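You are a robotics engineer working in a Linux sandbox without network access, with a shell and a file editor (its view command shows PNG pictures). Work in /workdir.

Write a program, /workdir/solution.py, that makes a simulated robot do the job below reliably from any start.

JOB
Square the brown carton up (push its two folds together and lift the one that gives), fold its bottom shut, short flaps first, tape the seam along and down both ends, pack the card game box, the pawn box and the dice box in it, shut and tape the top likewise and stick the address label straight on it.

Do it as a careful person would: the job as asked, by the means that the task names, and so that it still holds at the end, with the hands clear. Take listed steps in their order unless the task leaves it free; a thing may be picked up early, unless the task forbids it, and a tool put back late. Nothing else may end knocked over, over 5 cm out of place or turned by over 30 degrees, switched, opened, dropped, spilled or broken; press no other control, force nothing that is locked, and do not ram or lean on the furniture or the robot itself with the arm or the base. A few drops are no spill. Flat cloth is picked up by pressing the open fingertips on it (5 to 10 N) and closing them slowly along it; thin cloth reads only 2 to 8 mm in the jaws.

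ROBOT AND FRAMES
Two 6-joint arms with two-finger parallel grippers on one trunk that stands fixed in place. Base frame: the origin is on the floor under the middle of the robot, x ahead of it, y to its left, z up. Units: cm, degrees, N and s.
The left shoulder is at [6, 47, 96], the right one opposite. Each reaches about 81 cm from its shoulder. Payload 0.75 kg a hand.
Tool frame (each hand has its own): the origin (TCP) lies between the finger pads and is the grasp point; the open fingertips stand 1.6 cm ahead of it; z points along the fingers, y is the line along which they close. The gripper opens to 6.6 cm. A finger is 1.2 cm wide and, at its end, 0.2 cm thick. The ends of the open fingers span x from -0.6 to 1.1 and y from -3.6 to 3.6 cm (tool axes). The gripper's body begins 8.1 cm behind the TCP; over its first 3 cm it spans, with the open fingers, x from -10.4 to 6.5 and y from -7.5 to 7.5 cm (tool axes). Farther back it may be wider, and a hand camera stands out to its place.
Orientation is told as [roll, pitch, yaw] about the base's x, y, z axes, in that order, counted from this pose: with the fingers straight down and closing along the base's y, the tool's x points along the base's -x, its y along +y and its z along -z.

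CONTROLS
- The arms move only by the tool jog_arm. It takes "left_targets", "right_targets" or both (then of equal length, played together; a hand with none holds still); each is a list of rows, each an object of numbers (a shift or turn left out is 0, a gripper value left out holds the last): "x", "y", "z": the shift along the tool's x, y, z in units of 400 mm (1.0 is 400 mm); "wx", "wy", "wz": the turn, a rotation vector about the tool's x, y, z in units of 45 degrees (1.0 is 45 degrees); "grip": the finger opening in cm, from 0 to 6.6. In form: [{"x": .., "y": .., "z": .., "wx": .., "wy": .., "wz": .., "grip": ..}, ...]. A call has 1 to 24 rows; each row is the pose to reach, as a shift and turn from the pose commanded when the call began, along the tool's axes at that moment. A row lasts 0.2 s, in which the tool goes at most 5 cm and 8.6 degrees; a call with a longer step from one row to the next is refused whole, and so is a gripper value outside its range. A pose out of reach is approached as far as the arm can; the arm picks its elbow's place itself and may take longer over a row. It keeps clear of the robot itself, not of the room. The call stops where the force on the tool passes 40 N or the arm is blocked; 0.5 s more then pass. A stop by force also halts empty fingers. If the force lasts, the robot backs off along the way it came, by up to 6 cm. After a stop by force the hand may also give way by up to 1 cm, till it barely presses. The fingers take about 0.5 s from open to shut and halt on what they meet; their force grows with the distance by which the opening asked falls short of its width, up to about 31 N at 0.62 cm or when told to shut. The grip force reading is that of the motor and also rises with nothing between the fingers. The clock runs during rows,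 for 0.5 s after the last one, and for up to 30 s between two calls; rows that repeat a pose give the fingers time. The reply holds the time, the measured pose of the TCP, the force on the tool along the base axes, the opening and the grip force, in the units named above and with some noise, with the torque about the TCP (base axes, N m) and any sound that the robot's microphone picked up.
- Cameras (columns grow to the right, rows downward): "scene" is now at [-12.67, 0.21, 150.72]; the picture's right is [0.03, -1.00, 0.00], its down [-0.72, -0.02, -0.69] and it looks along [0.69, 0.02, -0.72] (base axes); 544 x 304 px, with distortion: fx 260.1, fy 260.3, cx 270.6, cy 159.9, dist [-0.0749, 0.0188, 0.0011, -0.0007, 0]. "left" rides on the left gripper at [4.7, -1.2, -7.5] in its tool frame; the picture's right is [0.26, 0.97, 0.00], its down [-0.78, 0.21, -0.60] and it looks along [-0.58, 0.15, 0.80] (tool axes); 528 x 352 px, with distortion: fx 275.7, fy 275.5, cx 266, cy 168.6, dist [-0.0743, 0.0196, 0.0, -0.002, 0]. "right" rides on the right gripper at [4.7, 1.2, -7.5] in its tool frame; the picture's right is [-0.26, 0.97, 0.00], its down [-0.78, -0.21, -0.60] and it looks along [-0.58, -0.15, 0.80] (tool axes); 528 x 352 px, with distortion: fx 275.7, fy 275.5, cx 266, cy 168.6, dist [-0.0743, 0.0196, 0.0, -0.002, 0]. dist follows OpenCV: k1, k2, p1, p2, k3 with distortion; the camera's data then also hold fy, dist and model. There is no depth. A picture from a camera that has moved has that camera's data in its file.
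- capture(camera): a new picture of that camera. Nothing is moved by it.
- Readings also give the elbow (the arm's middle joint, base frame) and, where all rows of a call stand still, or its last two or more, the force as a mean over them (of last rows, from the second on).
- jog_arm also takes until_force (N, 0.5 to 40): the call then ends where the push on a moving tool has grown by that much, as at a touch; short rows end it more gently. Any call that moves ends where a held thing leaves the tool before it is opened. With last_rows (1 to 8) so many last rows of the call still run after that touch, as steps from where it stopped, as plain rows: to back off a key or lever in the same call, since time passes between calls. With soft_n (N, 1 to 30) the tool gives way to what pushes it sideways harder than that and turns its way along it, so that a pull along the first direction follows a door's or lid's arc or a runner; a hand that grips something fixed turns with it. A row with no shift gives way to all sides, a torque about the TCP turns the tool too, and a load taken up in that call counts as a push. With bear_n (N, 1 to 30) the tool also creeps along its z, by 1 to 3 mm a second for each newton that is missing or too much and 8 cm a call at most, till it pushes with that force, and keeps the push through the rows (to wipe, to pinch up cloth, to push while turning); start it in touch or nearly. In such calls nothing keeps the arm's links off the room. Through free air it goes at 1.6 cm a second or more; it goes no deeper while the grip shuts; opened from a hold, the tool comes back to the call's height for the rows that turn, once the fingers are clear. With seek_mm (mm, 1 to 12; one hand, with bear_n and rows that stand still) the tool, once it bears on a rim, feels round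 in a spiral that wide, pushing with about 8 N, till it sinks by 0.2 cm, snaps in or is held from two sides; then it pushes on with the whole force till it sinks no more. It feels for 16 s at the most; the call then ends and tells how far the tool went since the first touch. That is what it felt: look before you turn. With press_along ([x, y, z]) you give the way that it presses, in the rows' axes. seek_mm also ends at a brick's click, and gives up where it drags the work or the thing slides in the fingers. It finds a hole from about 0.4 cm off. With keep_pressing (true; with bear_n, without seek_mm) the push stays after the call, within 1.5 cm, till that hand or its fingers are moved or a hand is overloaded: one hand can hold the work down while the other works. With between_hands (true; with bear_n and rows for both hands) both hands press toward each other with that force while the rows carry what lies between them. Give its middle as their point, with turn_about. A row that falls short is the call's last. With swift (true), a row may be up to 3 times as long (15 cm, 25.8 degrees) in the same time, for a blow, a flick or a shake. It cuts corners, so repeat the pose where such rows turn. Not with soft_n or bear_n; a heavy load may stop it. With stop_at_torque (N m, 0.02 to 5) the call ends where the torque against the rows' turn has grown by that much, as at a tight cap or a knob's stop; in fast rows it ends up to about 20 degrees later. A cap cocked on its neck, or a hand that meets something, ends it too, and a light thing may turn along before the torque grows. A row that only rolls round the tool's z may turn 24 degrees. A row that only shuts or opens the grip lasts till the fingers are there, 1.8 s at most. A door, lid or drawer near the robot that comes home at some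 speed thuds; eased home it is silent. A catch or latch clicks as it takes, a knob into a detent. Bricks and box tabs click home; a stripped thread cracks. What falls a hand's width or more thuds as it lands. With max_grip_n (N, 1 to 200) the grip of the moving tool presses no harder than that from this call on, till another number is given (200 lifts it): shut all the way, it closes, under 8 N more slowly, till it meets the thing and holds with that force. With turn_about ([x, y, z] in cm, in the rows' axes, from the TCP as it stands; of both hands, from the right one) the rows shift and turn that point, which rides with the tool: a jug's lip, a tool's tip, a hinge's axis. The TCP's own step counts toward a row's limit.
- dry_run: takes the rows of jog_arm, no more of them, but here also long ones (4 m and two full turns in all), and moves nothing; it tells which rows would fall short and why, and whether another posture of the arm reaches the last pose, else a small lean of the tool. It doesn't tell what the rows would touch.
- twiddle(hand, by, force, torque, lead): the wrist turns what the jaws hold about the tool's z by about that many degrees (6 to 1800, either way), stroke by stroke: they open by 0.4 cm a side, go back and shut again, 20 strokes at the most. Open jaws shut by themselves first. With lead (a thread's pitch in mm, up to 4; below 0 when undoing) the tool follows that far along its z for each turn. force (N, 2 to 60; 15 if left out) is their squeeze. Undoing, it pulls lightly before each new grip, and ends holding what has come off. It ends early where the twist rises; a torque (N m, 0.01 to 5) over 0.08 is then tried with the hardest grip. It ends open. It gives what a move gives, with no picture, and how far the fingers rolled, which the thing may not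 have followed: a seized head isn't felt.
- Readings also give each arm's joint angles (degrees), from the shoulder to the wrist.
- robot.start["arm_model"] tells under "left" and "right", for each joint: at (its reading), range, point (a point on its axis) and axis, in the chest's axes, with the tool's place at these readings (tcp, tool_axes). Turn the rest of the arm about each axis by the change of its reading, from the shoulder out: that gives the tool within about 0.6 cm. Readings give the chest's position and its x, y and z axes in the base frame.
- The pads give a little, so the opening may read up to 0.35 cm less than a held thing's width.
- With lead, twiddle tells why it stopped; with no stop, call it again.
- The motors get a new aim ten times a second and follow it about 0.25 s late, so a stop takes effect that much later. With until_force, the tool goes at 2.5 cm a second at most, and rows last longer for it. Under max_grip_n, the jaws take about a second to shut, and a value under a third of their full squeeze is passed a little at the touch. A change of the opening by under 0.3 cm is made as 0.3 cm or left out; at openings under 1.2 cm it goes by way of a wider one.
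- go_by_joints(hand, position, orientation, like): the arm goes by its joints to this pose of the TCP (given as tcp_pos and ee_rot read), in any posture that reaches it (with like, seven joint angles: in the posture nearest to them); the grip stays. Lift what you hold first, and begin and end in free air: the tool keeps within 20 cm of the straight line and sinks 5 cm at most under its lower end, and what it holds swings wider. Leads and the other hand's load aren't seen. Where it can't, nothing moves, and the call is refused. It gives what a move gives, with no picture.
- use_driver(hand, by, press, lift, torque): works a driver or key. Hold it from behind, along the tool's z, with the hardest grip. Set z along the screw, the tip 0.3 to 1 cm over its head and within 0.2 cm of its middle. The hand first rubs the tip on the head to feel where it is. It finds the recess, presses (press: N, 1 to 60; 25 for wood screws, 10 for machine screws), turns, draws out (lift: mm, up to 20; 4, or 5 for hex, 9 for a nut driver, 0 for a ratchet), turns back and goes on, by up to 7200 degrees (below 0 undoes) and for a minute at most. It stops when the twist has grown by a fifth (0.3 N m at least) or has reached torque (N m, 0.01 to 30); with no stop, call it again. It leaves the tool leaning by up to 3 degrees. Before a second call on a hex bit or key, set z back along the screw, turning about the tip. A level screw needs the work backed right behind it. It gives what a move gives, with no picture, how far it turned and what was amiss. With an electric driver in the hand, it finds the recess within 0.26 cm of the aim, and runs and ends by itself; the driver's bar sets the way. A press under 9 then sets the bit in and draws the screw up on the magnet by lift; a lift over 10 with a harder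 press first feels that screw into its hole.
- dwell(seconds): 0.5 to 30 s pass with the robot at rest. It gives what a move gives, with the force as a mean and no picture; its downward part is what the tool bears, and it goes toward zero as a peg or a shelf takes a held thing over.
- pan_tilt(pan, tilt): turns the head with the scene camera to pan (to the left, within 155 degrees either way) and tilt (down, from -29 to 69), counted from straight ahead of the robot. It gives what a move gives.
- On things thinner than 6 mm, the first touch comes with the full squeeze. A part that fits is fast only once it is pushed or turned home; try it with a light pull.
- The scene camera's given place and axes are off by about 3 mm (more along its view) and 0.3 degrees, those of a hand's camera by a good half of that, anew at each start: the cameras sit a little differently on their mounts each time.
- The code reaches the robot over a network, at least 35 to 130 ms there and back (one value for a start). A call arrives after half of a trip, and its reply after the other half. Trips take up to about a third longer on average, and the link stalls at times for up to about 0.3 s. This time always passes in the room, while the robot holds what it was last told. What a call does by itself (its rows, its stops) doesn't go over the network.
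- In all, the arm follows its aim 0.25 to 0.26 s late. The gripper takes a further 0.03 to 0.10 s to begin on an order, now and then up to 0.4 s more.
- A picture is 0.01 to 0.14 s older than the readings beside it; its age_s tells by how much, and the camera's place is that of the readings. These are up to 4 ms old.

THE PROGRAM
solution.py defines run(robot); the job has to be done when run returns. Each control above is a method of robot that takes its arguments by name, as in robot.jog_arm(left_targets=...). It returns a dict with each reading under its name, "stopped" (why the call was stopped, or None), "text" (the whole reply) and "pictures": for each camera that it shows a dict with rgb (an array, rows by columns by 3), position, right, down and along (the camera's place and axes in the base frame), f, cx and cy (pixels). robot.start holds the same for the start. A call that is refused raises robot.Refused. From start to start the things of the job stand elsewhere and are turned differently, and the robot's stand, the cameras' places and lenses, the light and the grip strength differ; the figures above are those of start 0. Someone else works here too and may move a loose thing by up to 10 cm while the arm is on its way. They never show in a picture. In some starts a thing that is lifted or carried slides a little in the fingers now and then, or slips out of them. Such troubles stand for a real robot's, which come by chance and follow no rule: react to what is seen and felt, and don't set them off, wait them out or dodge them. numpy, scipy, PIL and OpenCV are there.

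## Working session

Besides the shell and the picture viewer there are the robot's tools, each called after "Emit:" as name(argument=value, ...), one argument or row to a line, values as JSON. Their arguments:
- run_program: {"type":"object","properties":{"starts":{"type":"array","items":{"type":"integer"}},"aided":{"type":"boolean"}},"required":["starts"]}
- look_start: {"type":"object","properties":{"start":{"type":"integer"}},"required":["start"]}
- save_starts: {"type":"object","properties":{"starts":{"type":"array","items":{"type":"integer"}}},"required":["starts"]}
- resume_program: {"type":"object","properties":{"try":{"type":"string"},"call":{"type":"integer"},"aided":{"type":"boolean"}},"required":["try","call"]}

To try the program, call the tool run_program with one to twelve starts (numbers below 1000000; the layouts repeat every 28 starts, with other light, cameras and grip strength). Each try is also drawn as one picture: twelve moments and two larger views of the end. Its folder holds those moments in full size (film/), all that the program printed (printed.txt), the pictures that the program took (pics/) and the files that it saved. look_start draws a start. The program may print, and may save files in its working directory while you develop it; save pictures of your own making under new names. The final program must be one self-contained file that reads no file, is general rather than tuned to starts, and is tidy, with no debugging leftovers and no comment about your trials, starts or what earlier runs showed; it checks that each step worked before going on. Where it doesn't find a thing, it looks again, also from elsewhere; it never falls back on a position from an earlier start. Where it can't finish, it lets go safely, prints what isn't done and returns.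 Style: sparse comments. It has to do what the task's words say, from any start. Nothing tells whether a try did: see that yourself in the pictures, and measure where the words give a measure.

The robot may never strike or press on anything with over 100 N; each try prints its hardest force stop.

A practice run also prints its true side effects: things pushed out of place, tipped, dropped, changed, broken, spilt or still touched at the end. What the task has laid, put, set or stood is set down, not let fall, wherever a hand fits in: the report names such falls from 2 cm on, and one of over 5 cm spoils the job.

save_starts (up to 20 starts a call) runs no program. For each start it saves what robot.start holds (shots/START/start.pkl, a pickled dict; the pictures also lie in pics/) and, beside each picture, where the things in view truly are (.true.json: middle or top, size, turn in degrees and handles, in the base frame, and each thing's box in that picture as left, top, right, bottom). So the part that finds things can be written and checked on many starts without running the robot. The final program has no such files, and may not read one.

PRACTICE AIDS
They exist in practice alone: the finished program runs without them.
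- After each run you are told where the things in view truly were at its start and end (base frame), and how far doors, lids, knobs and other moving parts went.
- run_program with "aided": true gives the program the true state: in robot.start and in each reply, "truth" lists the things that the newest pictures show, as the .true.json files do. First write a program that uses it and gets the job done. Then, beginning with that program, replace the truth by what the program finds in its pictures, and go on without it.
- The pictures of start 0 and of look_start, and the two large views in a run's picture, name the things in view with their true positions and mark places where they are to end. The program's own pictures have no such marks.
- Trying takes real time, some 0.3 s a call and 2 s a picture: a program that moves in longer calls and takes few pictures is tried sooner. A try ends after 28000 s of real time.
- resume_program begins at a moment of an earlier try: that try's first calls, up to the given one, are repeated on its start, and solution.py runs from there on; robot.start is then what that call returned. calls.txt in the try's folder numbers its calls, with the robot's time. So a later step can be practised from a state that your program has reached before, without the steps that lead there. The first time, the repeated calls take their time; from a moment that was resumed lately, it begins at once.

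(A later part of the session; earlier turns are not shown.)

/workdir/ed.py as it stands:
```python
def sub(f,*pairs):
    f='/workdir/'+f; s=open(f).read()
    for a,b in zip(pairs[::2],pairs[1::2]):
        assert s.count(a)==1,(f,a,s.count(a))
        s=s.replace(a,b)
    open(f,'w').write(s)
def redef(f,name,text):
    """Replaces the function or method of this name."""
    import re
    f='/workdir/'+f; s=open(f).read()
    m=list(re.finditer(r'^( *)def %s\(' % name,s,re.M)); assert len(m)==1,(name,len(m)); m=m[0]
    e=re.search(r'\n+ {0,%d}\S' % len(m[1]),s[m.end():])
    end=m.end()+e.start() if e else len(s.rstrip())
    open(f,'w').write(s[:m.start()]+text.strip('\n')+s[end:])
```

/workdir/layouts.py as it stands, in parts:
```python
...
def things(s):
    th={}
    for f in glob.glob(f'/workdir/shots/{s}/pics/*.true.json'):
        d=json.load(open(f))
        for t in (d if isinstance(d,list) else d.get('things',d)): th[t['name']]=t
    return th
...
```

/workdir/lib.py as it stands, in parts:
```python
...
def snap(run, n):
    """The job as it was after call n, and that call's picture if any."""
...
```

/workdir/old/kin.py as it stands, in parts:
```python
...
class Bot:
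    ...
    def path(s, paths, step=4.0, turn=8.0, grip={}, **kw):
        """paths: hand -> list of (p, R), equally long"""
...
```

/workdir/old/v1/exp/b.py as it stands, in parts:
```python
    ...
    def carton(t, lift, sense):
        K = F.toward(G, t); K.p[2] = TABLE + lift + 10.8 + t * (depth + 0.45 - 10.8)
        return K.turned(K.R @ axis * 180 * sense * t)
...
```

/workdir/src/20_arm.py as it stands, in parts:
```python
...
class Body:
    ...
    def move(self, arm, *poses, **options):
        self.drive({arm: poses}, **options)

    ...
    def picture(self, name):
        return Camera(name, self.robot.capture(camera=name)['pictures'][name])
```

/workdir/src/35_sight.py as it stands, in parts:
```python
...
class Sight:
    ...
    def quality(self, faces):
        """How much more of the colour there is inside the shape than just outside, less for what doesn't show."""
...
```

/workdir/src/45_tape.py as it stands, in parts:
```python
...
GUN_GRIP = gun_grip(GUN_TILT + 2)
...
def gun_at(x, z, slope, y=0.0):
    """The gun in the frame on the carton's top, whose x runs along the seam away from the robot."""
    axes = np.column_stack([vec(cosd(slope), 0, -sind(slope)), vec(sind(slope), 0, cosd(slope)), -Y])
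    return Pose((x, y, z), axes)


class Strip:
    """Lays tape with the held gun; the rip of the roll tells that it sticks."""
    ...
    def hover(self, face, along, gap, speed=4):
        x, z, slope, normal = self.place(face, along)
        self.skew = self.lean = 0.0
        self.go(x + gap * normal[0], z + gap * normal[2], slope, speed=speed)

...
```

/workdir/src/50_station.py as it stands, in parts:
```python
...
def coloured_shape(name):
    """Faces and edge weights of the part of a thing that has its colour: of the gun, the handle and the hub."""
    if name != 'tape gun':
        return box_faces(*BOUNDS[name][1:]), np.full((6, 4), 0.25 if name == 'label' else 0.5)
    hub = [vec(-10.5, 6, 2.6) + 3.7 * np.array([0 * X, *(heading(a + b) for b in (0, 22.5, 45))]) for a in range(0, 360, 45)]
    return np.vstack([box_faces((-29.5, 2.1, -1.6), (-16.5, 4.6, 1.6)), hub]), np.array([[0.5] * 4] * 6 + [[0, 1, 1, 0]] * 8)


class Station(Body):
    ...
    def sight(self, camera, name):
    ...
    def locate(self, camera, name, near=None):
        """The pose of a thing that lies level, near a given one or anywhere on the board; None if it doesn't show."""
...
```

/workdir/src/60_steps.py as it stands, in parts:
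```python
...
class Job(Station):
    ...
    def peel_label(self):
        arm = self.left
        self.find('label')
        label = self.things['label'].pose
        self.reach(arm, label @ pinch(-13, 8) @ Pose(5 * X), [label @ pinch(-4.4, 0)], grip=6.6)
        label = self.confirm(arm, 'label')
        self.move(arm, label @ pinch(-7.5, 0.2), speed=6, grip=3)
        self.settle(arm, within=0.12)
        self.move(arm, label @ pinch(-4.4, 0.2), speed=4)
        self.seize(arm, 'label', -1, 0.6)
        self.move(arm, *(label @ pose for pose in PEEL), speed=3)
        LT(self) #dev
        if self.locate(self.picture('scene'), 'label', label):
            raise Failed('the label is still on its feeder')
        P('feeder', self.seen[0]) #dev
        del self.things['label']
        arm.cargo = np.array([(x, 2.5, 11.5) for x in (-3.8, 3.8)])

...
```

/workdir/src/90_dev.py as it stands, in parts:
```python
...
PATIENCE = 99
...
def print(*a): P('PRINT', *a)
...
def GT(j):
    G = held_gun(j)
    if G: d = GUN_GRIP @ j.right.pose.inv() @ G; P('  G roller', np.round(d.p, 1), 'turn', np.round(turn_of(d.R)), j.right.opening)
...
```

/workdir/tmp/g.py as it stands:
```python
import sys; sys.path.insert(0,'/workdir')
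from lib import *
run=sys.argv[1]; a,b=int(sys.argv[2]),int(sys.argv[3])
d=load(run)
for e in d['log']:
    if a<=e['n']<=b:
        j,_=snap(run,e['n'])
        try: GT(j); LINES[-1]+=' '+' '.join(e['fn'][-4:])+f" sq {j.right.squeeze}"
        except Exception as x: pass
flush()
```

View /workdir/tmp/m.png

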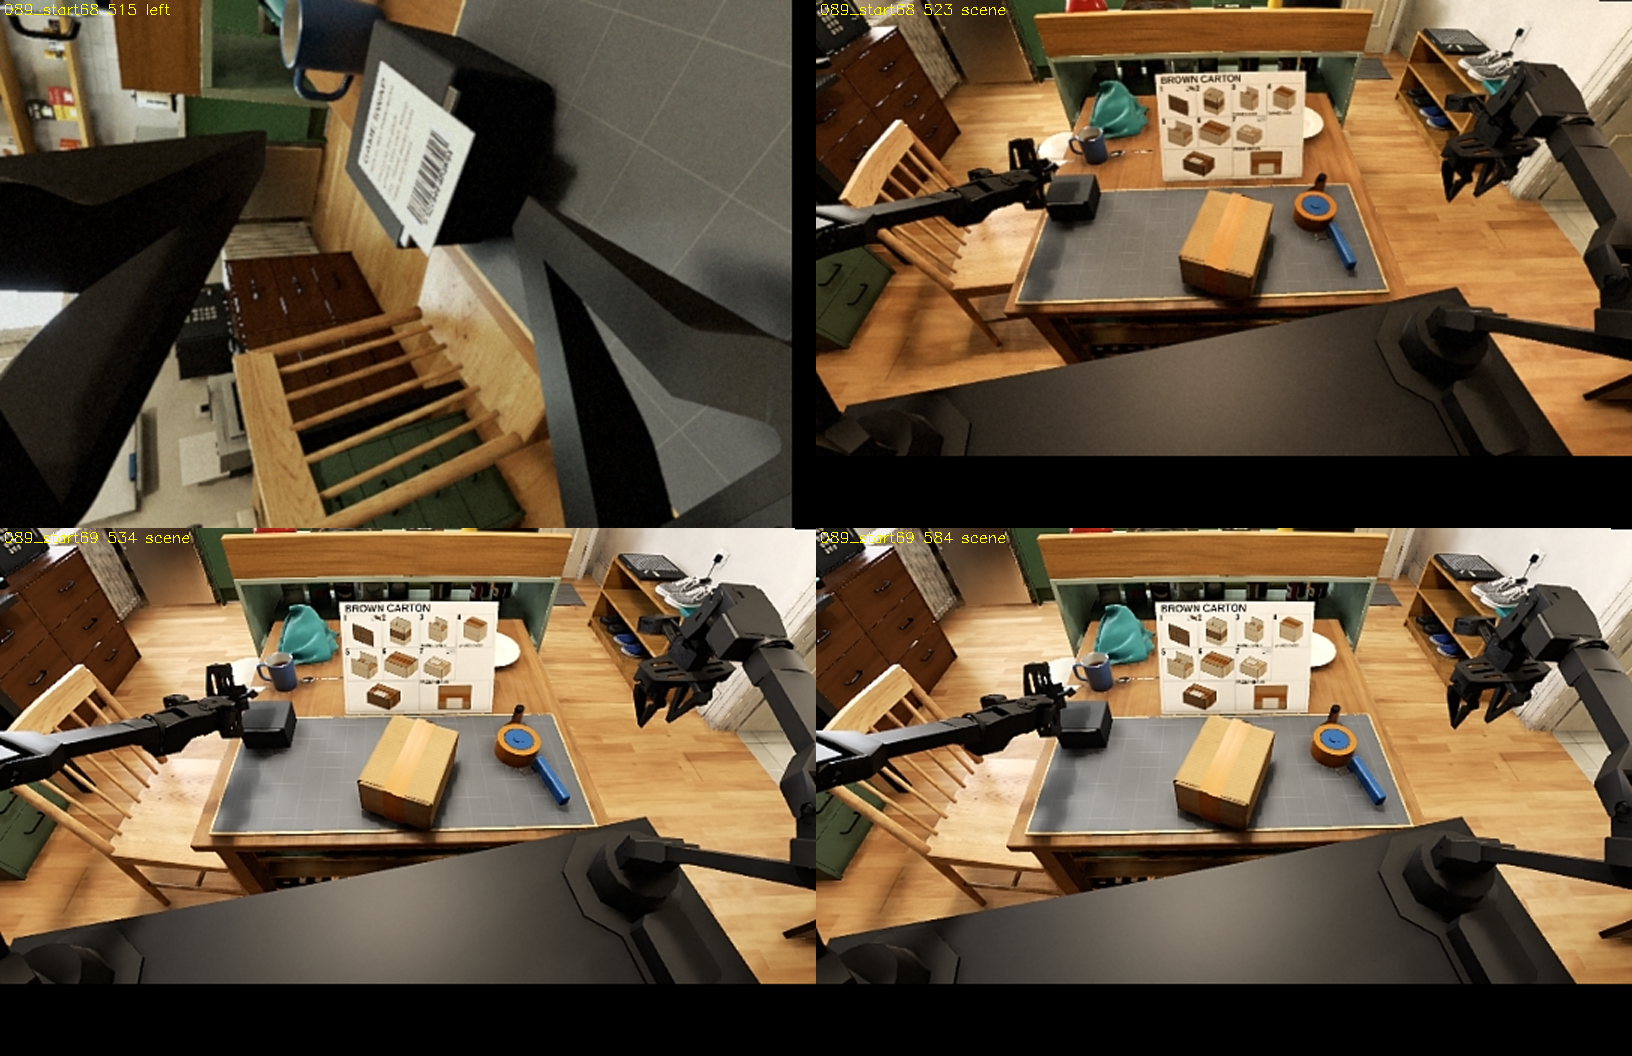

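```bash
cd /workdir && cat src/35_sight.py; for r in runs/087_start* runs/089_start*; do b=$(basename $r); echo -n "$b "; ./lg $b | grep -B1 -m1 -E "\] L \[" | head -1 | cut -c1-120 ; done; cat lib.py
```

```text
def likeness(camera, colour, grey):
    """For each pixel, from -1 to 1, whether it has this colour; grey is the mat's colour in this camera."""
    red, green, blue = np.moveaxis(np.log((cv2.GaussianBlur(camera.image, (0, 0), 0.5) + 10) / (grey + 10)), -1, 0)
    warm, yellow = red - green, green - blue
    lead = {'green': lambda: np.minimum(-warm - 0.14, yellow),
            'blue': lambda: np.minimum(blue - red - 0.2, -2 * yellow - 0.08),
            'red': lambda: np.minimum(warm - 0.27, warm - 1.3 * yellow - 0.15),
            'brown': lambda: np.min([yellow + warm / 2 - 0.25, 2 * warm + 0.1, 1.3 * yellow + 0.35 - warm], 0),
            'white': lambda: np.minimum(green - 0.25, 0.75 - 3 * np.hypot(warm, yellow)) / 2}[colour]()
    # Deep shade and the glare on glossy things tell little.
    least, most = -1, np.clip(2 * red + 1.4, 0.5, 1) if colour == 'red' else 1
    if colour == 'brown':
        least = -np.clip(camera.image.max(-1) / 15 - 0.8, 0.05, 1)
    elif colour != 'white':
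        glare = np.clip(np.min([red, green, blue], 0) / 0.3 - 0.4, 0, 1)
        lead, least = lead + 0.05 * glare, 0.9 * glare - 1
    return np.clip(lead / 0.12, least, most).astype(np.float32)


def parallelogram(corner, a, b):
    return np.array([corner, corner + a, corner + a + b, corner + b])


def box_faces(low, high):
    sides = np.diag(vec(*high) - low)
    return np.array([parallelogram(low + far * sides[k], sides[k - 1], sides[k - 2]) for k in range(3) for far in (0, 1)])


def in_view(eye, points, faces):
    """Which of the points no face hides."""
    a, b = faces[:, 1] - faces[:, 0], faces[:, 3] - faces[:, 0]
    frames = np.linalg.inv(np.stack([a, b, np.cross(a, b)], 1))
    start, rays = (eye - faces[:, :1]) @ frames, (points - eye) @ frames
    part = -start[..., 2] / (rays[..., 2] + 1e-9)
    hits = np.abs(start[..., :2] + part[..., None] * rays[..., :2] - 0.5).max(-1) < 0.495
    return ~(hits & (part > 0) & ((1 - part) * np.linalg.norm(points - eye, axis=1) > 0.7)).any(0)


def climb(score, x, steps):
    """The values near x with the best score."""
    options = dict(initial_simplex=np.vstack([x, x + np.diag(steps)]), xatol=0.1, fatol=1.0, maxfev=45 * len(x))
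    return minimize(lambda x: -score(x), x, method='Nelder-Mead', options=options).x


def search(score, guesses, steps, keep=4):
    best = max((climb(score, vec(*x), steps) for x in sorted(guesses, key=score)[-keep:]), key=score)
    return climb(score, climb(score, best, steps / 2), -steps / 5)


class Sight:
    """Judges how well a shape of one colour agrees with a picture.

    A shape is a set of four-sided faces and, for each of their edges, how plainly it should show."""
    FINE = 3

    def __init__(self, camera, evidence, hidden):
        self.camera = camera
        self.coarse = evidence * ~hidden
        self.evidence = cv2.resize(self.coarse, None, fx=self.FINE, fy=self.FINE)
        self.tones = cv2.GaussianBlur(np.log(camera.image + 25), (0, 0), 0.5)
        self.tones[hidden] = np.nan

    def cover(self, faces, margin=0):
        """The shape's silhouette and the evidence round it."""
        uv, size = (self.camera.project(faces) + 0.5) * self.FINE - 0.5, np.array(self.evidence.shape[::-1])
        low = np.clip(uv.min((0, 1)).astype(int) - margin, 0, size - 1)
        high = np.clip(uv.max((0, 1)).astype(int) + margin + 2, low + 1, size)
        mask = np.zeros((high - low)[::-1], np.uint8)
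        for face in np.round((uv - low) * 16).astype(np.int32):
            cv2.fillConvexPoly(mask, face, 1, shift=4)
        return mask, self.evidence[low[1]:high[1], low[0]:high[0]]

    def edges(self, faces, weights):
        """Length in pixels and strength, from 0 to 1, of the pieces of edge that are in view."""
        starts, runs = faces[weights > 0], (np.roll(faces, -1, 1) - faces)[weights > 0]
        points = (starts[:, None] + runs[:, None] * np.linspace(0.07, 0.93, 8)[:, None]).reshape(-1, 3)
        uv = self.camera.project(points)
        along = np.repeat(uv[7::8] - uv[::8], 8, 0) / 7
        length = np.linalg.norm(along, axis=1) + 1e-6
        normal = 0.8 * along[:, ::-1] * (1, -1) / length[:, None]
        step = np.linalg.norm(np.subtract(*self.camera.pixels([uv + normal, uv - normal], self.tones)), axis=1)
        shown = in_view(self.camera.pose.p, points, faces) & ~np.isnan(step)
        return (length * np.repeat(weights[weights > 0], 8))[shown], step[shown] / (step[shown] + 0.3)

    def score(self, faces, weights):
        mask, evidence = self.cover(faces)
        length, strength = self.edges(faces, weights)
        return cv2.mean(evidence, mask)[0] * cv2.countNonZero(mask) / self.FINE ** 2 + 2.5 * length @ (strength - 0.15)

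    def quality(self, faces):
        """How much more of the colour there is inside the shape than just outside, less for what doesn't show."""
        centimetre = self.FINE * self.camera.f[0] / np.linalg.norm(faces.mean((0, 1)) - self.camera.pose.p)
        mask, evidence = self.cover(faces, int(1.5 * centimetre))
        away = cv2.distanceTransform(1 - mask, cv2.DIST_L2, 3) / centimetre
        plain, ring = np.abs(evidence) > 0.52, (away > 0.5) & (away < 1.4)
        inside, outside = evidence[plain & (mask > 0)] > 0, evidence[(evidence != 0) & ring] > 0.52
        if not len(inside) or not len(outside):
            return 0.0
        shown = (evidence[mask > 0] != 0).mean() * np.isfinite(self.camera.sample(faces)).mean()
        return inside.mean() - outside.mean() - (1 - shown) ** 2

    def patches(self, board, z, size, count=4):
        """Where, on this level over the board, the colour is most like a patch of this size."""
        points = ground(self.camera, board, np.add(MAT, 12), 0.5, z)[1]
        colour = np.nan_to_num(self.camera.sample(points, self.coarse)).clip(0)
        response = cv2.GaussianBlur(colour, (0, 0), 0.7 * size) - cv2.GaussianBlur(colour, (0, 0), 1.4 * size)
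        tops = (response == cv2.dilate(response, np.ones((11, 11)))) & (response > 0.08)
        return points[tops][np.argsort(-response[tops])[:count]]
087_start56 [502] l tip [57.5 17.3 84.3] miss [-0.4 -1 0.5 0.4 0.1 0.7] F [-8.7 6.1 10.1] w 0.0
087_start57 [495] l tip [62.4 11.2 84.3] miss [-0.3 -0.9 0 0.3 -0.1 0.7] F [-7.6 5.5 9.6] w 0.0
087_start58 [505] l tip [48.9 31 84.3] miss [0.1 -1.2 0 0.3 0.1 0.7] F [-8.2 3.7 12.2] w 0.0
087_start59 [594] l tip [52.9 15.5 84] miss [-0.1 -0.8 0.3 0.2 -0.1 0.4] F [-8.5 4.5 10] w 0.15
087_start60 [531] l tip [47.8 28.3 83.8] miss [0.1 -0.6 0.1 0.1 -0 0.2] F [-9.5 5.4 10.2] w 0.2
087_start61 [508] l tip [49 13.2 84.3] miss [-0.1 -1 -0 0.3 -0.1 0.7] F [-8.9 7.6 13.4] w 0.01
087_start62 [522] l tip [46 25.3 83.4] miss [0.3 0.5 -0.2 -0.1 0.1 -0.2] F [-4.2 3 2] w 0.07
087_start63 [531] l tip [50.1 22.9 84.3] miss [0.2 -1.1 0.1 0.3 -0 0.6] F [-10 5.8 13.4] w 0.02
087_start64 [527] l tip [56 17.2 84.3] miss [-0.3 -1 0.2 0.2 0 0.7] F [-9.6 6.5 12.1] w 0.01
087_start65 [645] l tip [55.3 10.4 84.3] miss [0.1 -1 0.4 0.2 0 0.7] F [-9.3 7.3 11.9] w 0.02
087_start66 087_start67 [486] l tip [53.9 11.4 84.3] miss [-0.2 -1.2 0.4 0.3 -0.1 0.7] F [-8.1 7 11.2] w 0.0
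089_start66 [501] l tip [48.2 20.6 84.2] miss [0.3 -1 0.2 0.3 0.1 0.6] F [-8.7 6.6 11.7] w 0.02
089_start68 [520] l tip [61.6 24.3 84.3] miss [-0.1 -0.9 0.1 0.4 -0.1 0.7] F [-12 4.4 11.9] w 0.0
089_start69 [531] l tip [60 20.3 84.3] miss [-0.3 -1.2 0.3 0.4 0.1 0.7] F [-9.4 5.1 11.4] w 0.0
089_start70 [491] l tip [54.8 12.6 84.3] miss [-0.3 -0.8 0.2 0.3 -0 0.7] F [-10.5 8.2 12.1] w 0.0
089_start71 089_start72 [506] l tip [51.8 24.1 83.8] miss [-0.1 -0.5 -0 0.1 -0 0.2] F [-8.5 3.7 10.7] w 0.21
089_start73 [531] l tip [49.6 19.6 84.3] miss [-0 -1.2 0.3 0.2 0 0.7] F [-9.9 6.7 12.5] w 0.0
089_start74 [525] l tip [61.6 10.9 84.4] miss [-0.4 -0.7 0 0.2 -0.1 0.8] F [-8 5.5 8.6] w 0.0
089_start75 [571] l tip [56 26.2 84.3] miss [-0.1 -1 -0.1 0.3 -0.3 0.7] F [-10.1 5.2 10.1] w 0.0
089_start84 [515] l tip [56.5 17.3 84.3] miss [-0.2 -1.1 0.5 0.2 -0 0.7] F [-10.3 6.6 11.9] w 0.02
089_start85 [501] l tip [62.7 11.7 84.4] miss [-0.4 -0.7 0.4 0.3 -0 0.8] F [-7.6 3.8 8.5] w 0.0
089_start86 [508] l tip [48.5 31 84.2] miss [0.1 -0.9 0.2 0.2 -0.1 0.5] F [-10 4.7 13.7] w 0.03
# offline access to the library: from lib import *
import glob, pickle, os, functools
exec(''.join(open(f).read() for f in sorted(glob.glob('/workdir/src/[1-9]*.py'))))
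del print
@functools.lru_cache(4)
def load(run): return pickle.load(open(min(glob.glob(f'/workdir/runs/{run}*'), key=len) + '/dev.pkl', 'rb'))
class SPY: n = 0; truth = {}; fresh = {}
def snap(run, n):
    """The job as it was after call n, and that call's picture if any."""
    old = load(run)
    j = Job.__new__(Job); j.__dict__.update(unpack(pickle.loads(old['snaps'][n]))); j.arms = (j.left, j.right)
    for a in j.arms: a.__dict__.setdefault('cargo', np.zeros((0, 3)))
    j.__dict__.setdefault('things', {})
    if old.get('backdrop'): j.backdrop = unpack(old['backdrop'])
    else:
        src = old if 5 in old['pics'] else load('007'); c = Camera(*src['pics'][min(src['pics'])]); j.backdrop = c
    SPY.truth = {}; SPY.n = n
    for e in old['log']:
        if e['n'] <= n: SPY.truth.update(e['truth']); SPY.fresh = e['truth']
    cam = None
    if n in old['pics']:
        cam = Camera(*old['pics'][n]); cam = cam.at(cam.pose if cam.name == 'scene' else getattr(j, cam.name).camera_pose())
    return j, cam
def flush(): print('\n'.join(re.sub(r' +', ' ', l) for l in LINES)); LINES.clear()
def dsnap(n, call=None):
    old = pickle.load(open(f'/workdir/tmp/dry{n}/dev.pkl', 'rb')); j = Job.__new__(Job); j.__dict__.update(unpack(pickle.loads(old['snaps'][call or max(old['snaps'])]))); j.arms = (j.left, j.right); return j
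```

```bash
cd /workdir && cat > tmp/f.py <<'EOF'
import sys; sys.path.insert(0,'/workdir')
from lib import *
import subprocess
for r in sorted(glob.glob('runs/08[0379]_start*')):
    run=os.path.basename(r)
    out=subprocess.run(['./lg',run],capture_output=True,text=True).stdout
    ns=[int(m) for m in re.findall(r'\[(\d+)\] (?:feeder|PRINT the label is still)',out)]
    for n in ns:
        try: j,cam=snap(run,n)
        except Exception as e: print(run,n,'err',e); continue
        if cam is None or 'label' not in j.things: print(run,n,'nocam'); continue
        L=j.things['label'].pose; s=j.sight(cam,'label'); f=coloured_shape('label')[0]
        p=j.locate(cam,'label',L)
        print(run,n,'fixed q %.2f'%s.quality(L@f), 'found', p and np.round(p.p-L.p,1))
EOF
python3 tmp/f.py
```

```text
080_start31 514 nocam
080_start32 526 nocam
080_start33 512 nocam
080_start36 550 nocam
080_start37 502 nocam
080_start38 511 nocam
080_start39 493 nocam
080_start42 492 nocam
083_start29 497 nocam
083_start35 507 nocam
083_start40 542 nocam
083_start43 504 nocam
083_start44 520 nocam
083_start46 578 nocam
083_start47 654 nocam
087_start56 505 nocam
087_start57 498 nocam
087_start58 508 nocam
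087_start59 597 nocam
087_start60 534 nocam
087_start61 511 nocam
087_start62 525 nocam
087_start63 534 nocam
087_start64 530 nocam
087_start65 648 nocam
087_start67 489 nocam
089_start66 504 nocam
089_start68 523 fixed q -0.03 found [-10.8  12.9   0. ]
089_start68 548 fixed q -0.06 found [-10.2  12.6   0. ]
089_start68 573 fixed q -0.12 found [-11.7  11.1   0. ]
089_start69 534 fixed q -0.07 found [-13.2  14.9   0. ]
089_start69 559 fixed q -0.10 found [-14.1  15.6   0. ]
089_start69 584 nocam
089_start70 494 nocam
089_start72 509 nocam
089_start73 534 nocam
089_start74 528 nocam
089_start75 574 nocam
089_start84 518 nocam
089_start85 504 nocam
089_start86 511 nocam
```

```bash
cd /workdir && ./lg 089_start71 | sed -n '/^\[43[0-9]\]/,/^\[49[0-9]\]/p' | cut -c1-220; python3 tmp/g.py 089_start71 448 466
```

```text
[430] see [42.2 -14.9 81.2] yaw -31.0 th 91.7 [94 94 90 90] q0.86 err [-0.2 -0.2] -0.2 th-0 [-2 -3 -0 -0]
[433] l tip [38.2 -11.8 86.9] miss [0.3 -0.2 -0.1 0.3 0.5 0.2] F [5.4 -6 10.4] w 6.59
[435] see [42.3 -14.8 81.2] yaw -30.2 th 92.4 [94 94 90 90] q0.85 err [-0.2 -0.1] 0.6 th+0 [-2 -3 -0 -0]
[436] gun (0, 0)
[438] see tape gun q0.90 err [0.3 0.2] 0 
[438] gun (0, 0)
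[443] see tape gun q0.87 err [0.3 0.2] 0 
[445] r tip [49.1 -43 77.1] miss [-0.3 0.1 0.1 0 0 -0] F [0.4 -0.6 1.7] w 2.19
[450] G roller [-0.8 -0.3 -4.6] turn [-1 5 -0] 2.16
[459] STOPPED jog_arm stopped in row 4 (right hand): the held thing left the tool; the commanded pose is now the measured one
[459] SOUND heard: snap
[461] G roller [21.6 15.3 -35.5] turn [89 -2 98] 0.0
[461] PRINT the tape gun slipped out of the fingers; trying again
[461] at seal tape lay_tape run stick roll press go move drive play check_holds
[468] scores [np.float64(4347.0), np.float64(4335.0), np.float64(4380.0), np.float64(4383.0), np.float64(4427.0)]
[468] see [42.5 -14.8 81.2] yaw -30.4 th 92.4 [94 94 54 60] q0.92 
[471] see [42.5 -14.8 81.2] yaw -30.4 th 92.4 [94 94 54 60] q0.91 err [0.1 -0.1] 0.4 th+0 [-2 -3 1 7]
[479] see [42.1 -14.8 81.2] yaw -30.5 th 92.4 [94 94 90 90] q0.87 err [-0.3 -0.1] 0.4 th+0 [-2 -3 -0 -0]
[482] l tip [38.6 -11.6 86.9] miss [0.5 -0.3 0.5 0.9 0.7 0.2] F [5.5 -3.9 10.7] w 6.59
[484] see [42.3 -14.8 81.2] yaw -29.9 th 92.4 [94 94 90 90] q0.86 err [-0.2 -0.1] 1.0 th+0 [-2 -3 -0 -0]
[485] see tape gun NONE q0.00
[486] see tape gun NONE q0.00
[488] see tape gun NONE q0.00
[490] see tape gun NONE q0.00
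[448] G roller [-0.8 -0. -4.3] turn [-3. 5. -0.] 2.16 take_gun move drive play sq 30.8
[449] G roller [-0.7 -0.1 -4.2] turn [-3. 5. -0.] 2.16 glide move drive play sq 31.4
[450] G roller [-0.8 -0.3 -4.6] turn [-1. 5. -0.] 2.16 glide move drive play sq 31.8
[451] G roller [-0.8 -0.3 -4.8] turn [ 0. 6. -0.] 2.16 lay_tape move drive play sq 31.2
[452] G roller [-0.8 -0.3 -4.4] turn [-2. 5. -0.] 2.16 go move drive play sq 31.1
[453] G roller [-0.8 -0.4 -4.5] turn [ 0. 5. -1.] 2.16 go move drive play sq 31.1
[454] G roller [-0.8 -0.4 -4.6] turn [ 0. 5. -1.] 2.16 land settle drive play sq 30.8
[455] G roller [-0.8 -0.2 -4.4] turn [-1. 5. -0.] 2.16 land settle drive play sq 31.0
[456] G roller [-0.5 0.4 -4.2] turn [-0. 4. 2.] 2.16 go move drive play sq 31.6
[457] G roller [-0.3 1.6 -0.7] turn [ 0. -6. 5.] 2.24 go move drive play sq 33.2
[458] G roller [-0.3 3.1 -0.9] turn [ 4. -6. 10.] 2.4 go move drive play sq 32.8
[459] G roller [ 3.3 21.9 -12.9] turn [ 97. 29. 123.] 0.0 go move drive play sq 24.7
[460] G roller [ 21.7 15.3 -35.3] turn [89. -2. 98.] 0.0 leave move drive play sq 25.3
[461] G roller [ 21.6 15.3 -35.5] turn [89. -2. 98.] 0.0 tape move drive play sq 25.2
[462] G roller [ 21.6 15.3 -35.5] turn [89. -2. 98.] 0.0 close_end insist TROUBLE picture sq 25.2
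[463] G roller [ 30.4 14.7 -40.4] turn [89. -3. 98.] 6.59 insist let_go drive play sq 0.1 park reach travel jump sq 0.0 reach move drive play sq 0.1 park reach travel jump sq 0.1
```

```bash
cd /workdir && cat tmp/g.py; python3 tmp/g.py 089_start71 444 448; for r in runs/07[45]_start* runs/08[0379]_start*; do b=$(basename $r); echo -n "$b "; ./lg $b | grep -E "\] G roller" | sed -E 's/.*roller (\[[^]]*\]) turn (\[[^]]*\]).*/\1/' | tr '\n' ' '; echo; done
```

```text
import sys; sys.path.insert(0,'/workdir')
from lib import *
run=sys.argv[1]; a,b=int(sys.argv[2]),int(sys.argv[3])
d=load(run)
for e in d['log']:
    if a<=e['n']<=b:
        j,_=snap(run,e['n'])
        try: GT(j); LINES[-1]+=' '+' '.join(e['fn'][-4:])+f" sq {j.right.squeeze}"
        except Exception as x: pass
flush()
[444] G roller [-7. -0.2 12.8] turn [ 0. -47. -0.] 5.51 lower move drive play sq 0.1
[445] G roller [-7.2 -0.1 13. ] turn [ 1. -47. -1.] 2.19 seal take_gun seize grip sq 9.9
[446] G roller [-0.6 -0.3 -0. ] turn [-2. -9. -1.] 2.21 take_gun move drive play sq 10.7
[447] G roller [-0.5 -0.3 -0.5] turn [ 1. -8. -1.] 2.16 insist seal take_gun grip sq 31.4
[448] G roller [-0.8 -0. -4.3] turn [-3. 5. -0.] 2.16 take_gun move drive play sq 30.8
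074_start1 [-0.3 -0.2 -0.2] [-0.2 -0.7 -0.4] [-0.2 -0.1 0.3] [-0.1 -0.9 0.2] 
074_start12 [0.1 0.1 0.4] [0 -1.5 -0.6] [-0.1 0.1 0.2] [-0.1 -1.3 -0.6] 
074_start19 [-0 -0.3 -0.5] [-0.3 -1.4 -1.1] [0.1 -0.2 -0.4] [-0 -1 -1.9] 
074_start7 [-0.3 -0.3 0.3] [-0.6 -1.3 -1.1] [0 -0.2 0.7] [-0 -1.2 -0.5] 
075_start28 [-0.2 0.3 -0.8] [0.1 -1 -0.4] 
075_start30 [-0.1 -0.1 0.2] [0.4 -0.7 -0.8] [-0.5 -0.3 -0.3] [-0.1 -0.9 -0.1] 
075_start34 [-0.2 -0.3 -0.5] [0.4 -2.3 -1.4] [-0.3 -0.4 -0.4] [0.2 -2.4 -0.9] 
075_start41 [-0.3 0.4 -0.6] [0.3 -1.1 -0.1] [-0.2 0.4 -0.3] [0.4 -1 -0.8] 
080_start31 [-0.2 -0.5 0.2] [-0.3 -0.8 -0.4] [0.3 -0.5 1.2] [0 -1 0] 
080_start32 [-0.4 -0.3 -1.1] [-0.4 -1.4 -0.8] [-0.2 -0.4 0.5] [0.1 -1.3 -0.2] 
080_start33 [-0.3 -0.2 -0.1] [-0.2 -1.1 -0.2] [-0.2 -0.3 -0.1] [-0.2 -1.2 -0.2] 
080_start36 [0 0.2 0.8] [-0 -0.8 -0.1] [0.1 0.1 0.5] [0.2 -0.7 0.2] 
080_start37 [0.1 -0.3 0.3] [0.1 -1.7 -0.9] [0.2 -0.2 -0] [0.2 -1.5 -0.4] 
080_start38 [-0.3 -0 0.3] [-0.2 -2 -0.5] [-0.7 -0.1 -0.3] [-0.3 -1.1 -0.7] 
080_start39 [0.4 -0.4 -0.8] [0.5 -1.3 -0.7] [0.2 -0.4 -0.6] [0.4 -1.3 -0.4] 
080_start42 [-0.3 0 0] [-0.1 -1 -0] [0 0 0.1] [0.4 -0.9 0.4] 
083_start29 [-0.3 -0.2 -0.4] [-0.3 -1.5 -0.6] [-0 -0.1 0.3] [0 -1.3 -0.6] 
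083_start35 [0.2 -0.3 -0.2] [-0.1 -1.3 -0.4] [0.2 -0.5 0.9] [0.6 -1.3 -0.1] 
083_start40 [-0.1 0.1 -0.1] [-0.1 -0.8 -0] [-0 0.2 0] [0 -0.3 0.6] 
083_start43 [-0.2 -0.3 0.1] [-0.2 -1 0.3] [-0.3 -0.3 0.3] [-0.2 -1 -0] 
083_start44 [-0.3 -0.1 -0.5] [-0.3 -1.2 -0.2] [-0.3 -0 -0.4] [-0.2 -0.5 -0.3] 
083_start45 
083_start46 [-0.2 -0.3 0.2] [-0.2 -0.9 -0.3] [-0.1 -0.3 0.4] [0.4 -1.2 -0.2] 
083_start47 [3.2 -0.3 -9] [5.6 0.1 -2.6] [-0.1 -0.3 -0.1] [-0.3 -1.3 -1] [0.7 -0.3 -2.8] [0.6 -1.4 -3.9] 
087_start56 [0.2 0.2 0.4] [0.7 -1 -0.1] [0.1 0.4 0.8] [0.3 -0.9 -0.2] 
087_start57 [-0.2 -0.2 -0] [-0.3 -2.1 -0.6] [-0.3 -0.2 0] [-0.3 -1.6 -0.8] 
087_start58 [-0.3 -0.1 -0.2] [-0.1 -1.2 -0.1] [-0.2 -0.3 0.3] [0.3 -1.1 -0.1] 
087_start59 [-0.1 -0.4 -0.1] [-0.4 -1.9 -0.1] [0.5 -0.2 0.6] [-0.2 -0.3 4.4] [0.1 -0.4 0.4] [-0.3 -2.2 0] 
087_start60 [-0.3 -0.3 -0.5] [-0.1 -1 -0.9] [0.1 -0.3 -1.2] [0.2 -1.3 -1.8] 
087_start61 [-0.2 -0.2 0.1] [0.1 -1.2 -0.3] [-0.3 -0.2 0.4] [-0.3 -1.2 -0.2] 
087_start62 [0 -0.4 -0.1] [0.1 -1.5 -0.2] [0.2 -0.4 -0.9] [0.3 -1.2 -1.1] 
087_start63 [0.1 -0.6 0] [-0 -1 -0.2] [0.1 -0.5 0.4] [0 -1.4 -0.2] 
087_start64 [0 0.2 -1.7] [0.2 -0.9 -1.3] [-0.1 0.2 -0.4] [-0 -0.5 -0.2] 
087_start65 [-0.1 -0.4 -0.1] [0.3 -0.7 -0.4] [0.2 -0.3 0.2] [0.3 -1.6 -0.9] [-0.1 -0.3 -0.1] [-0 -1.4 -0.5] 
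087_start66 [-0.5 -0.1 -0.3] [-0.3 -1.1 -0.5] 
087_start67 [-0.1 -0.4 -0.5] [-0 -1 -0.6] [-0.1 -0.4 0.1] [-0.2 -1.2 -0.2] 
089_start66 [-0.4 -0.2 0.2] [-0.2 -1.2 -0.6] [-0.5 -0.1 -0.4] [-0.2 -1.2 -0.6] 
089_start68 [-0.1 -0.1 -0.1] [0.1 -1 -0.3] [-0.1 0.1 0.3] [0.4 -1.3 -0.4] 
089_start69 [-0.5 0.3 -0.4] [-0 -0.7 -0.2] [-0.6 0.3 -0] [0.3 -0.7 -1] 
089_start70 [-0.2 -0 -0.2] [0.2 -1.4 -0] [-0.4 0 -0.6] [-0.1 -1.3 -0.5] 
089_start71 [-0.2 -0.3 -0.6] [-0.2 -1.4 -0.6] [-0.8 -0.3 -4.6] [21.6 15.3 -35.5] 
089_start72 [-0.4 -0.1 -0.2] [-0.3 -0.9 -0.2] [-0.2 -0.1 0.1] [-0.1 -1.1 0.1] 
089_start73 [0.1 -0.3 0.1] [0 -0.7 0.6] [0.2 -0.3 0.2] [0.3 -1.8 1] 
089_start74 [-0.2 -0.2 -0.7] [-0.2 -1.8 -0.5] [-0.3 -0.2 -0.7] [-0.3 -1.6 -0.7] 
089_start75 [-0.1 -0.2 0.3] [0 -0.6 -1.4] [0.2 -0.1 -0.3] [-0.4 -1.3 -0.7] 
089_start84 [-0.4 0.4 -0.9] [-0.1 -0.9 -0.2] [-0.4 0.3 -0.2] [-0.1 -0.8 -0.4] 
089_start85 [-0.1 -0.1 0] [-0 -1.1 -0.3] [-0.2 -0.1 -0.9] [0.3 -1.1 -1] 
089_start86 [-0.4 -0 0.1] [-0.2 -1.1 -0.8] [-0.6 -0.2 -0.4] [0.1 -1.2 -0.5] 
```

```bash
cd /workdir; ls exp | head -50; ls runs | tail -45 | tr '\n' ' '; cat src/90_dev.py | head -120
```

```text
a.py
b.py
common.py
full.py
gp.py
gun.py
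id.py
longs.py
pk.py
sf.py
stand.py
t.py
tape.py
x.py
080_start32 080_start33 080_start36 080_start37 080_start38 080_start39 080_start42 081_start32 082_start42 083_start29 083_start35 083_start40 083_start43 083_start44 083_start45 083_start46 083_start47 084_start45 085_start45 086_start47 087_start56 087_start57 087_start58 087_start59 087_start60 087_start61 087_start62 087_start63 087_start64 087_start65 087_start66 087_start67 088_start62 089_start66 089_start68 089_start69 089_start70 089_start71 089_start72 089_start73 089_start74 089_start75 089_start84 089_start85 089_start86 

import pickle, os, sys, time
np.set_printoptions(linewidth=200, suppress=True, precision=2)


class Spy:
    """Dev only: counts calls, logs replies and snapshots the job before each call."""
    def __init__(s, robot, n=0):
        s.r, s.n, s.job, s.snaps, s.log, s.start, s.Refused, s.truth, s.pics = robot, n, None, {}, [], robot.start, robot.Refused, {}, {}
        s.note(robot.start); s.cases = []
    def note(s, r):
        s.fresh = {t['name']: t for t in r.get('truth', [])}; s.truth.update(s.fresh)
    def snap(s):
        if s.job is not None:
            d = {k: v for k, v in s.job.__dict__.items() if k not in ('robot', 'arms', 'planned') and k != 'seen' and not isinstance(v, Camera)}
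            s.snaps[s.n] = pickle.dumps(pack(d))
    def __getattr__(s, name):
        def call(**kw):
            s.snap(); r = getattr(s.r, name)(**kw); s.n += 1; s.note(r)
            e = {k: v for k, v in r.items() if k not in ('pictures', 'text', 'truth')}
            e.update(n=s.n, call=name, kw={k: v for k, v in kw.items() if 'targets' not in k}, truth=dict(s.fresh), fn=[f.name for f in __import__('traceback').extract_stack()[-6:-1]])
            if r.get('stopped'): P('STOPPED', name, r['stopped'])
            for line in r.get('text', '').split('\n')[:0 if r.get('heard') == 'rip' else 99]:
                if 'sound' in line or 'heard' in line: P('SOUND', line)
            for c, p in r.get('pictures', {}).items(): s.pics[s.n] = (c, p)
            s.log.append(e); s.last = r
            return r
        return call


def pack(o):
    if isinstance(o, dict): return {k: pack(v) for k, v in o.items()}
    if type(o) in (list, tuple): return type(o)(pack(v) for v in o)
    if type(o).__name__ in CLASSES: return {'__class__': type(o).__name__, **pack(o.__dict__)}
    return o
def unpack(o):
    if isinstance(o, dict) and '__class__' in o:
        c = globals()[o['__class__']]; x = c.__new__(c); x.__dict__.update({k: unpack(v) for k, v in o.items() if k != '__class__'}); return x
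    if isinstance(o, dict): return {k: unpack(v) for k, v in o.items()}
    if type(o) in (list, tuple): return type(o)(unpack(v) for v in o)
    return o
CLASSES = [k for k, v in list(globals().items()) if isinstance(v, type) and v.__module__ == __name__]
LINES = []
HELP = False
PATIENCE = 99
def P(*a):
    LINES.append(f'[{SPY.n}] ' + ' '.join(str(np.round(x, 2)) if isinstance(x, (np.ndarray, float)) else str(x) for x in a))
def print(*a): P('PRINT', *a)
def T(*names):
    for k, t in SPY.truth.items():
        if any(n in k for n in names): P('  T' if k in SPY.fresh else '  t(old)', k.replace('brown carton', 'bc'), *[f'{a}={t[a]}' for a in ('centre', 'yaw', 'tilt', 'now', 'axis') if a in t])
def ANG():
    f = {k[13:]: t['now'] for k, t in SPY.fresh.items() if 'now' in t}
    w = [v if 'back' not in k else 180 - v for k, v in f.items() if 'wall' in k]
    P('  wall', round(w[0], 1) if w else None, *[e + ' ' + ' '.join(f"{s[0]}={f[f'{s} {e} flap']:.0f}" for s in ('left', 'right', 'front', 'back') if f'{s} {e} flap' in f) for e in ('bottom', 'top')])
def Q(*arms):
    for a in arms: P(a.name, 'q', a.joints)
def S(*arms):
    for a in arms: P(a.name[0], 'tip', np.round(a.pose @ (1.6 * Z), 1), 'miss', np.round(a.pose.minus(a.goal), 1), 'F', a.force, 'w', a.opening)


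def run(robot):
    global SPY, RESUME
    if RESUME and ' ' in RESUME[0]:
        def gap_(c):
            r, n = c.split(':'); e = [e for e in pickle.load(open(f'/workdir/runs/{r}/dev.pkl', 'rb'))['log'] if e['n'] <= int(n) and 'clock' in e][-1]
            return abs(e['clock'] - robot.start['clock'])
        c = min(RESUME[0].split(), key=gap_).split(':'); RESUME = (c[0], int(c[1]))
    t0 = time.time()
    SPY = Spy(robot, RESUME[1] if RESUME else 0)
    if RESUME:
        old = pickle.load(open(f'/workdir/runs/{RESUME[0]}/dev.pkl', 'rb'))
        job = Job.__new__(Job); job.__dict__.update(unpack(pickle.loads(old['snaps'][RESUME[1]]))); job.robot = SPY; job.__dict__.setdefault('sounds', '')
        for a in (job.left, job.right):
            for k, v in dict(cargo=np.zeros((0, 3)), adrift=False, held=None, trail=[], squeeze=0).items(): a.__dict__.setdefault(k, v)
        job.arms = (job.left, job.right); job.__dict__.setdefault('maybe', ())
        if 'backdrop' in old: job.backdrop = unpack(old['backdrop'])
        SPY.snaps = {k: v for k, v in old['snaps'].items() if k <= RESUME[1]}
        for e in old['log']:
            if e['n'] <= RESUME[1]:
                SPY.truth.update(e['truth']); SPY.log.append(e)
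                if sum('brown carton ' in k for k in e['truth']) > 5: SPY.seen = e['truth']
    else:
        job = Job(SPY)
    SPY.job = job
    try:
        experiment(job)
    except Exception:
        import traceback; P(traceback.format_exc())
    SPY.snap()
    pickle.dump(dict(snaps=SPY.snaps, log=SPY.log, pics=SPY.pics, cases=SPY.cases, backdrop=pack(getattr(job, 'backdrop', None))), open('dev.pkl', 'wb'))
    P('real time', time.time() - t0)
    open('log.txt', 'w').write('\n'.join(LINES) + '\n')


SIDES = ('left', 'right', 'back', 'front')
def true_carton(job, like=None, fresh=None):
    f = {k[13:]: t for k, t in (fresh or SPY.fresh).items() if k.startswith('brown carton ') and 'now' in t}
    old = {k[13:]: t for k, t in SPY.truth.items() if k.startswith('brown carton ') and 'now' in t}
    w = [t['now'] if 'back' not in k else 180 - t['now'] for k, t in [*f.items(), *old.items()] if 'wall' in k]
    c = Carton(Pose(), w[0]); a, b = [], []
    if 'brown carton' in (fresh or SPY.fresh): f['front wall'] = dict((fresh or SPY.fresh)['brown carton'])
    for k, t in f.items():
        side = SIDES.index(k.split()[0])
        if 'wall' in k: m, _, _, n = c.wall(side); a.append(m + 0.2 * n); b.append(t['centre'])
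        else:
            h, d, _ = c.flap(side, t['now'], 1 if 'top' in k else -1); a += [h, h + 4 * d]; b += [t['pivot'], t['centre']]
    a, b = np.array(a), np.array(b)
    assert len(a) > 3
    R = Rotation.align_vectors(b - b.mean(0), a - a.mean(0))[0].as_matrix()
    w_ = W(job) @ Pose(b.mean(0) - R @ a.mean(0), R); p, R = w_.p, w_.R
    sx, sz = max(itertools.product((1, -1), (1, -1)), key=lambda s: np.trace(like.pose.R.T @ R @ np.diag([s[0], s[0] * s[1], 3 * s[1]])))
    names = SIDES[:2][::sx] + SIDES[2:][::sx * sz]
    flaps = [{**old, **f}.get(f"{n} {'top' if sz > 0 else 'bottom'} flap", {}).get('now', np.nan) for n in names]
    return Carton(Pose(p, R @ np.diag([sx, sx * sz, sz])), w[0] if sz > 0 else 180 - w[0], np.where(np.isnan(flaps), like.flaps, flaps), like.sealed)
def true_offset(job):
    t = SPY.truth['packing board']['centre']
    return np.r_[job.board.p[:2] - t[:2], 0]
def W(job):
```

```bash
cd /workdir && python3 - <<'EOF'
from ed import *
sub('src/60_steps.py', """        if self.locate(self.picture('scene'), 'label', label):
            raise""", """        seen = self.locate(self.picture('scene'), 'label', label)
        if seen and np.linalg.norm(seen.p - label.p) < 2:
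            raise""")
EOF
for b in 083_start47 087_start64 089_start68 087_start59; do ./lg $b | grep -E "\] G roller" | head -6; done
cat > exp/x.py <<'EOF'
HELP=False; PATIENCE=3
def experiment(j):
    GT(j)
    j.picture('right'); j.picture('scene')
    strip = Strip(j, j.carton.rim)
    j.move(j.right, strip.top @ gun_at(16, -3, 90, -14) @ GUN_GRIP, speed=12)
    GT(j)
    j.picture('right'); j.picture('scene'); j.picture('left')
    strip.hover('far', -4.1, 2.4, speed=10)
    GT(j)
    j.picture('right'); j.picture('scene'); j.picture('left')
EOF
```

```text
[132] G roller [3.2 -0.3 -9] turn [-0 19 -0] 2.18
[174] G roller [5.6 0.1 -2.6] turn [0 2 0] 2.18
[227] G roller [-0.1 -0.3 -0.1] turn [1 1 -0] 2.18
[266] G roller [-0.3 -1.3 -1] turn [-1 4 -4] 2.21
[567] G roller [0.7 -0.3 -2.8] turn [1 7 -1] 2.18
[630] G roller [0.6 -1.4 -3.9] turn [-2 10 -4] 2.2
[133] G roller [0 0.2 -1.7] turn [1 5 0] 2.17
[187] G roller [0.2 -0.9 -1.3] turn [0 4 -4] 2.2
[469] G roller [-0.1 0.2 -0.4] turn [2 2 0] 2.18
[506] G roller [-0 -0.5 -0.2] turn [1 2 -2] 2.18
[135] G roller [-0.1 -0.1 -0.1] turn [-0 1 -0] 2.18
[171] G roller [0.1 -1 -0.3] turn [0 2 -4] 2.26
[463] G roller [-0.1 0.1 0.3] turn [-2 0 0] 2.18
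[500] G roller [0.4 -1.3 -0.4] turn [0 2 -4] 2.26
[139] G roller [-0.1 -0.4 -0.1] turn [-0 2 -1] 2.17
[178] G roller [-0.4 -1.9 -0.1] turn [-2 2 -7] 2.28
[440] G roller [0.5 -0.2 0.6] turn [-1 0 -0] 2.17
[495] G roller [-0.2 -0.3 4.4] turn [1 -11 -1] 2.17
[537] G roller [0.1 -0.4 0.4] turn [-1 1 -1] 2.17
[573] G roller [-0.3 -2.2 0] turn [1 1 -7] 2.32
```

```bash
cd /workdir && NODRY=1 ./mk exp/x.py "083_start47:132 089_start68:135 089_start71:450" 0
```

```text
(no output)
```

Emit:
resume_program(
  try="083_start47",
  call=132,
  aided=true,
)

```text
start 47: the program ran to its end; ended at 271 s after 10 calls; force stops 0; side effects: swap carton back bottom is still touched; swap carton front bottom is still touched; swap gun is still touched; picture: runs/090_start47/film.png
truly, at the start (base frame, cm): brown carton middle [48.1, -0.5, 76.1], turned -91.0 degrees; card game box middle [37.9, 17.2, 77.0], turned -88.0 degrees; brown carton inside top [43.6, -0.4, 84.2], turned -91.0 degrees; pawn box middle [49.5, 28.3, 77.4], turned -63.0 degrees; dice box middle [35.3, 30.3, 76.9], turned 22.0 degrees; address label middle [59.6, 26.7, 83.4], turned -91.0 degrees; brown carton back bottom flap middle [38.6, -16.3, 77.0], turned to 0.0 degrees (shut 90.0, open 0.0); brown carton front bottom flap middle [38.9, -0.3, 76.1], turned to 0.0 degrees (shut 90.0, open 0.0); brown carton left bottom flap middle [39.4, 2.7, 76.7], turned to 0.0 degrees (shut 90.0, open 0.0); brown carton back wall middle [47.7, -16.5, 77.0], turned to 178.0 degrees (shut 90.0, open 0.0); packing board middle [49.9, -8.6, 75.4], turned -91.0 degrees; brown carton left wall middle [48.1, 2.5, 76.7], turned to 2.0 degrees (shut 90.0, open 0.0); brown carton back top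 flap middle [56.9, -16.7, 77.0], turned to 0.0 degrees (shut 90.0, open 0.0); brown carton front top flap middle [57.2, -0.7, 76.1], turned to 0.0 degrees (shut 90.0, open 0.0); brown carton left top flap middle [56.9, 2.3, 76.7], turned to 0.0 degrees (shut 90.0, open 0.0); label feeder middle [62.2, 26.7, 79.6], turned -91.0 degrees
truly, at the end (base frame, cm): brown carton middle [45.9, -8.4, 89.0], turned 149.0 degrees; card game box middle [37.9, 17.2, 77.0], turned -88.0 degrees; brown carton inside top [41.6, -15.4, 93.5], turned 149.0 degrees; pawn box middle [49.5, 28.3, 77.4], turned -63.0 degrees; dice box middle [35.3, 30.3, 76.9], turned 22.0 degrees; address label middle [59.6, 26.7, 83.4], turned -91.0 degrees; brown carton right bottom flap middle [35.9, -11.7, 93.2], turned to 96.7 degrees (shut 90.0, open 0.0); brown carton front bottom flap middle [43.8, -11.9, 94.1], turned to 90.4 degrees (shut 90.0, open 0.0); brown carton right wall middle [32.3, -9.8, 89.0], turned to 92.3 degrees (shut 90.0, open 0.0); brown carton back bottom flap middle [40.1, -19.2, 94.1], turned to 90.4 degrees (shut 90.0, open 0.0); blue tape gun middle [62.1, -22.5, 99.0], turned 77.0 degrees; brown carton back wall middle [38.0, -22.7, 89.0], turned to 87.7 degrees (shut 90.0, open 0.0); brown carton right top flap middle [32.4, -9.8, 80.3], turned to 0.0 degrees (shut 90.0, open 0.0); brown carton back top flap middle [38.1, -22.6, 79.9], turned to 2.2 degrees (shut 90.0, open 0.0); packing board middle [49.9, -8.6, 75.4], turned -91.0 degrees; carton leaflet middle [80.6, -15.4, 88.3], turned -88.0 degrees
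truly, parts that move: brown carton back bottom flap turns from 90 (shut) to 0 (open) degrees: 0 at the start, -2.4 to 90.4 on the way, 90.4 at the end; brown carton front bottom flap turns from 90 (shut) to 0 (open) degrees: 0 at the start, 0 to 90.4 on the way, 90.4 at the end; brown carton left bottom flap turns from 90 (shut) to 0 (open) degrees: 0 at the start, 0 to 156.6 on the way, 94.4 at the end; brown carton back wall turns from 90 (shut) to 0 (open) degrees: 178 at the start, 45 to 178 on the way, 87.7 at the end; brown carton left wall turns from 90 (shut) to 0 (open) degrees: 2 at the start, 2 to 135 on the way, 92.3 at the end; brown carton back top flap turns from 90 (shut) to 0 (open) degrees: 0 at the start, -0.6 to 4.6 on the way, 2.2 at the end; brown carton front top flap turns from 90 (shut) to 0 (open) degrees: 0 at the start, -0.9 to 1.2 on the way, -0.6 at the end; brown carton left top flap turns from 90 (shut) to 0 (open) degrees: 0 at the start, 0 to 0 on the way, 0 at the end
```

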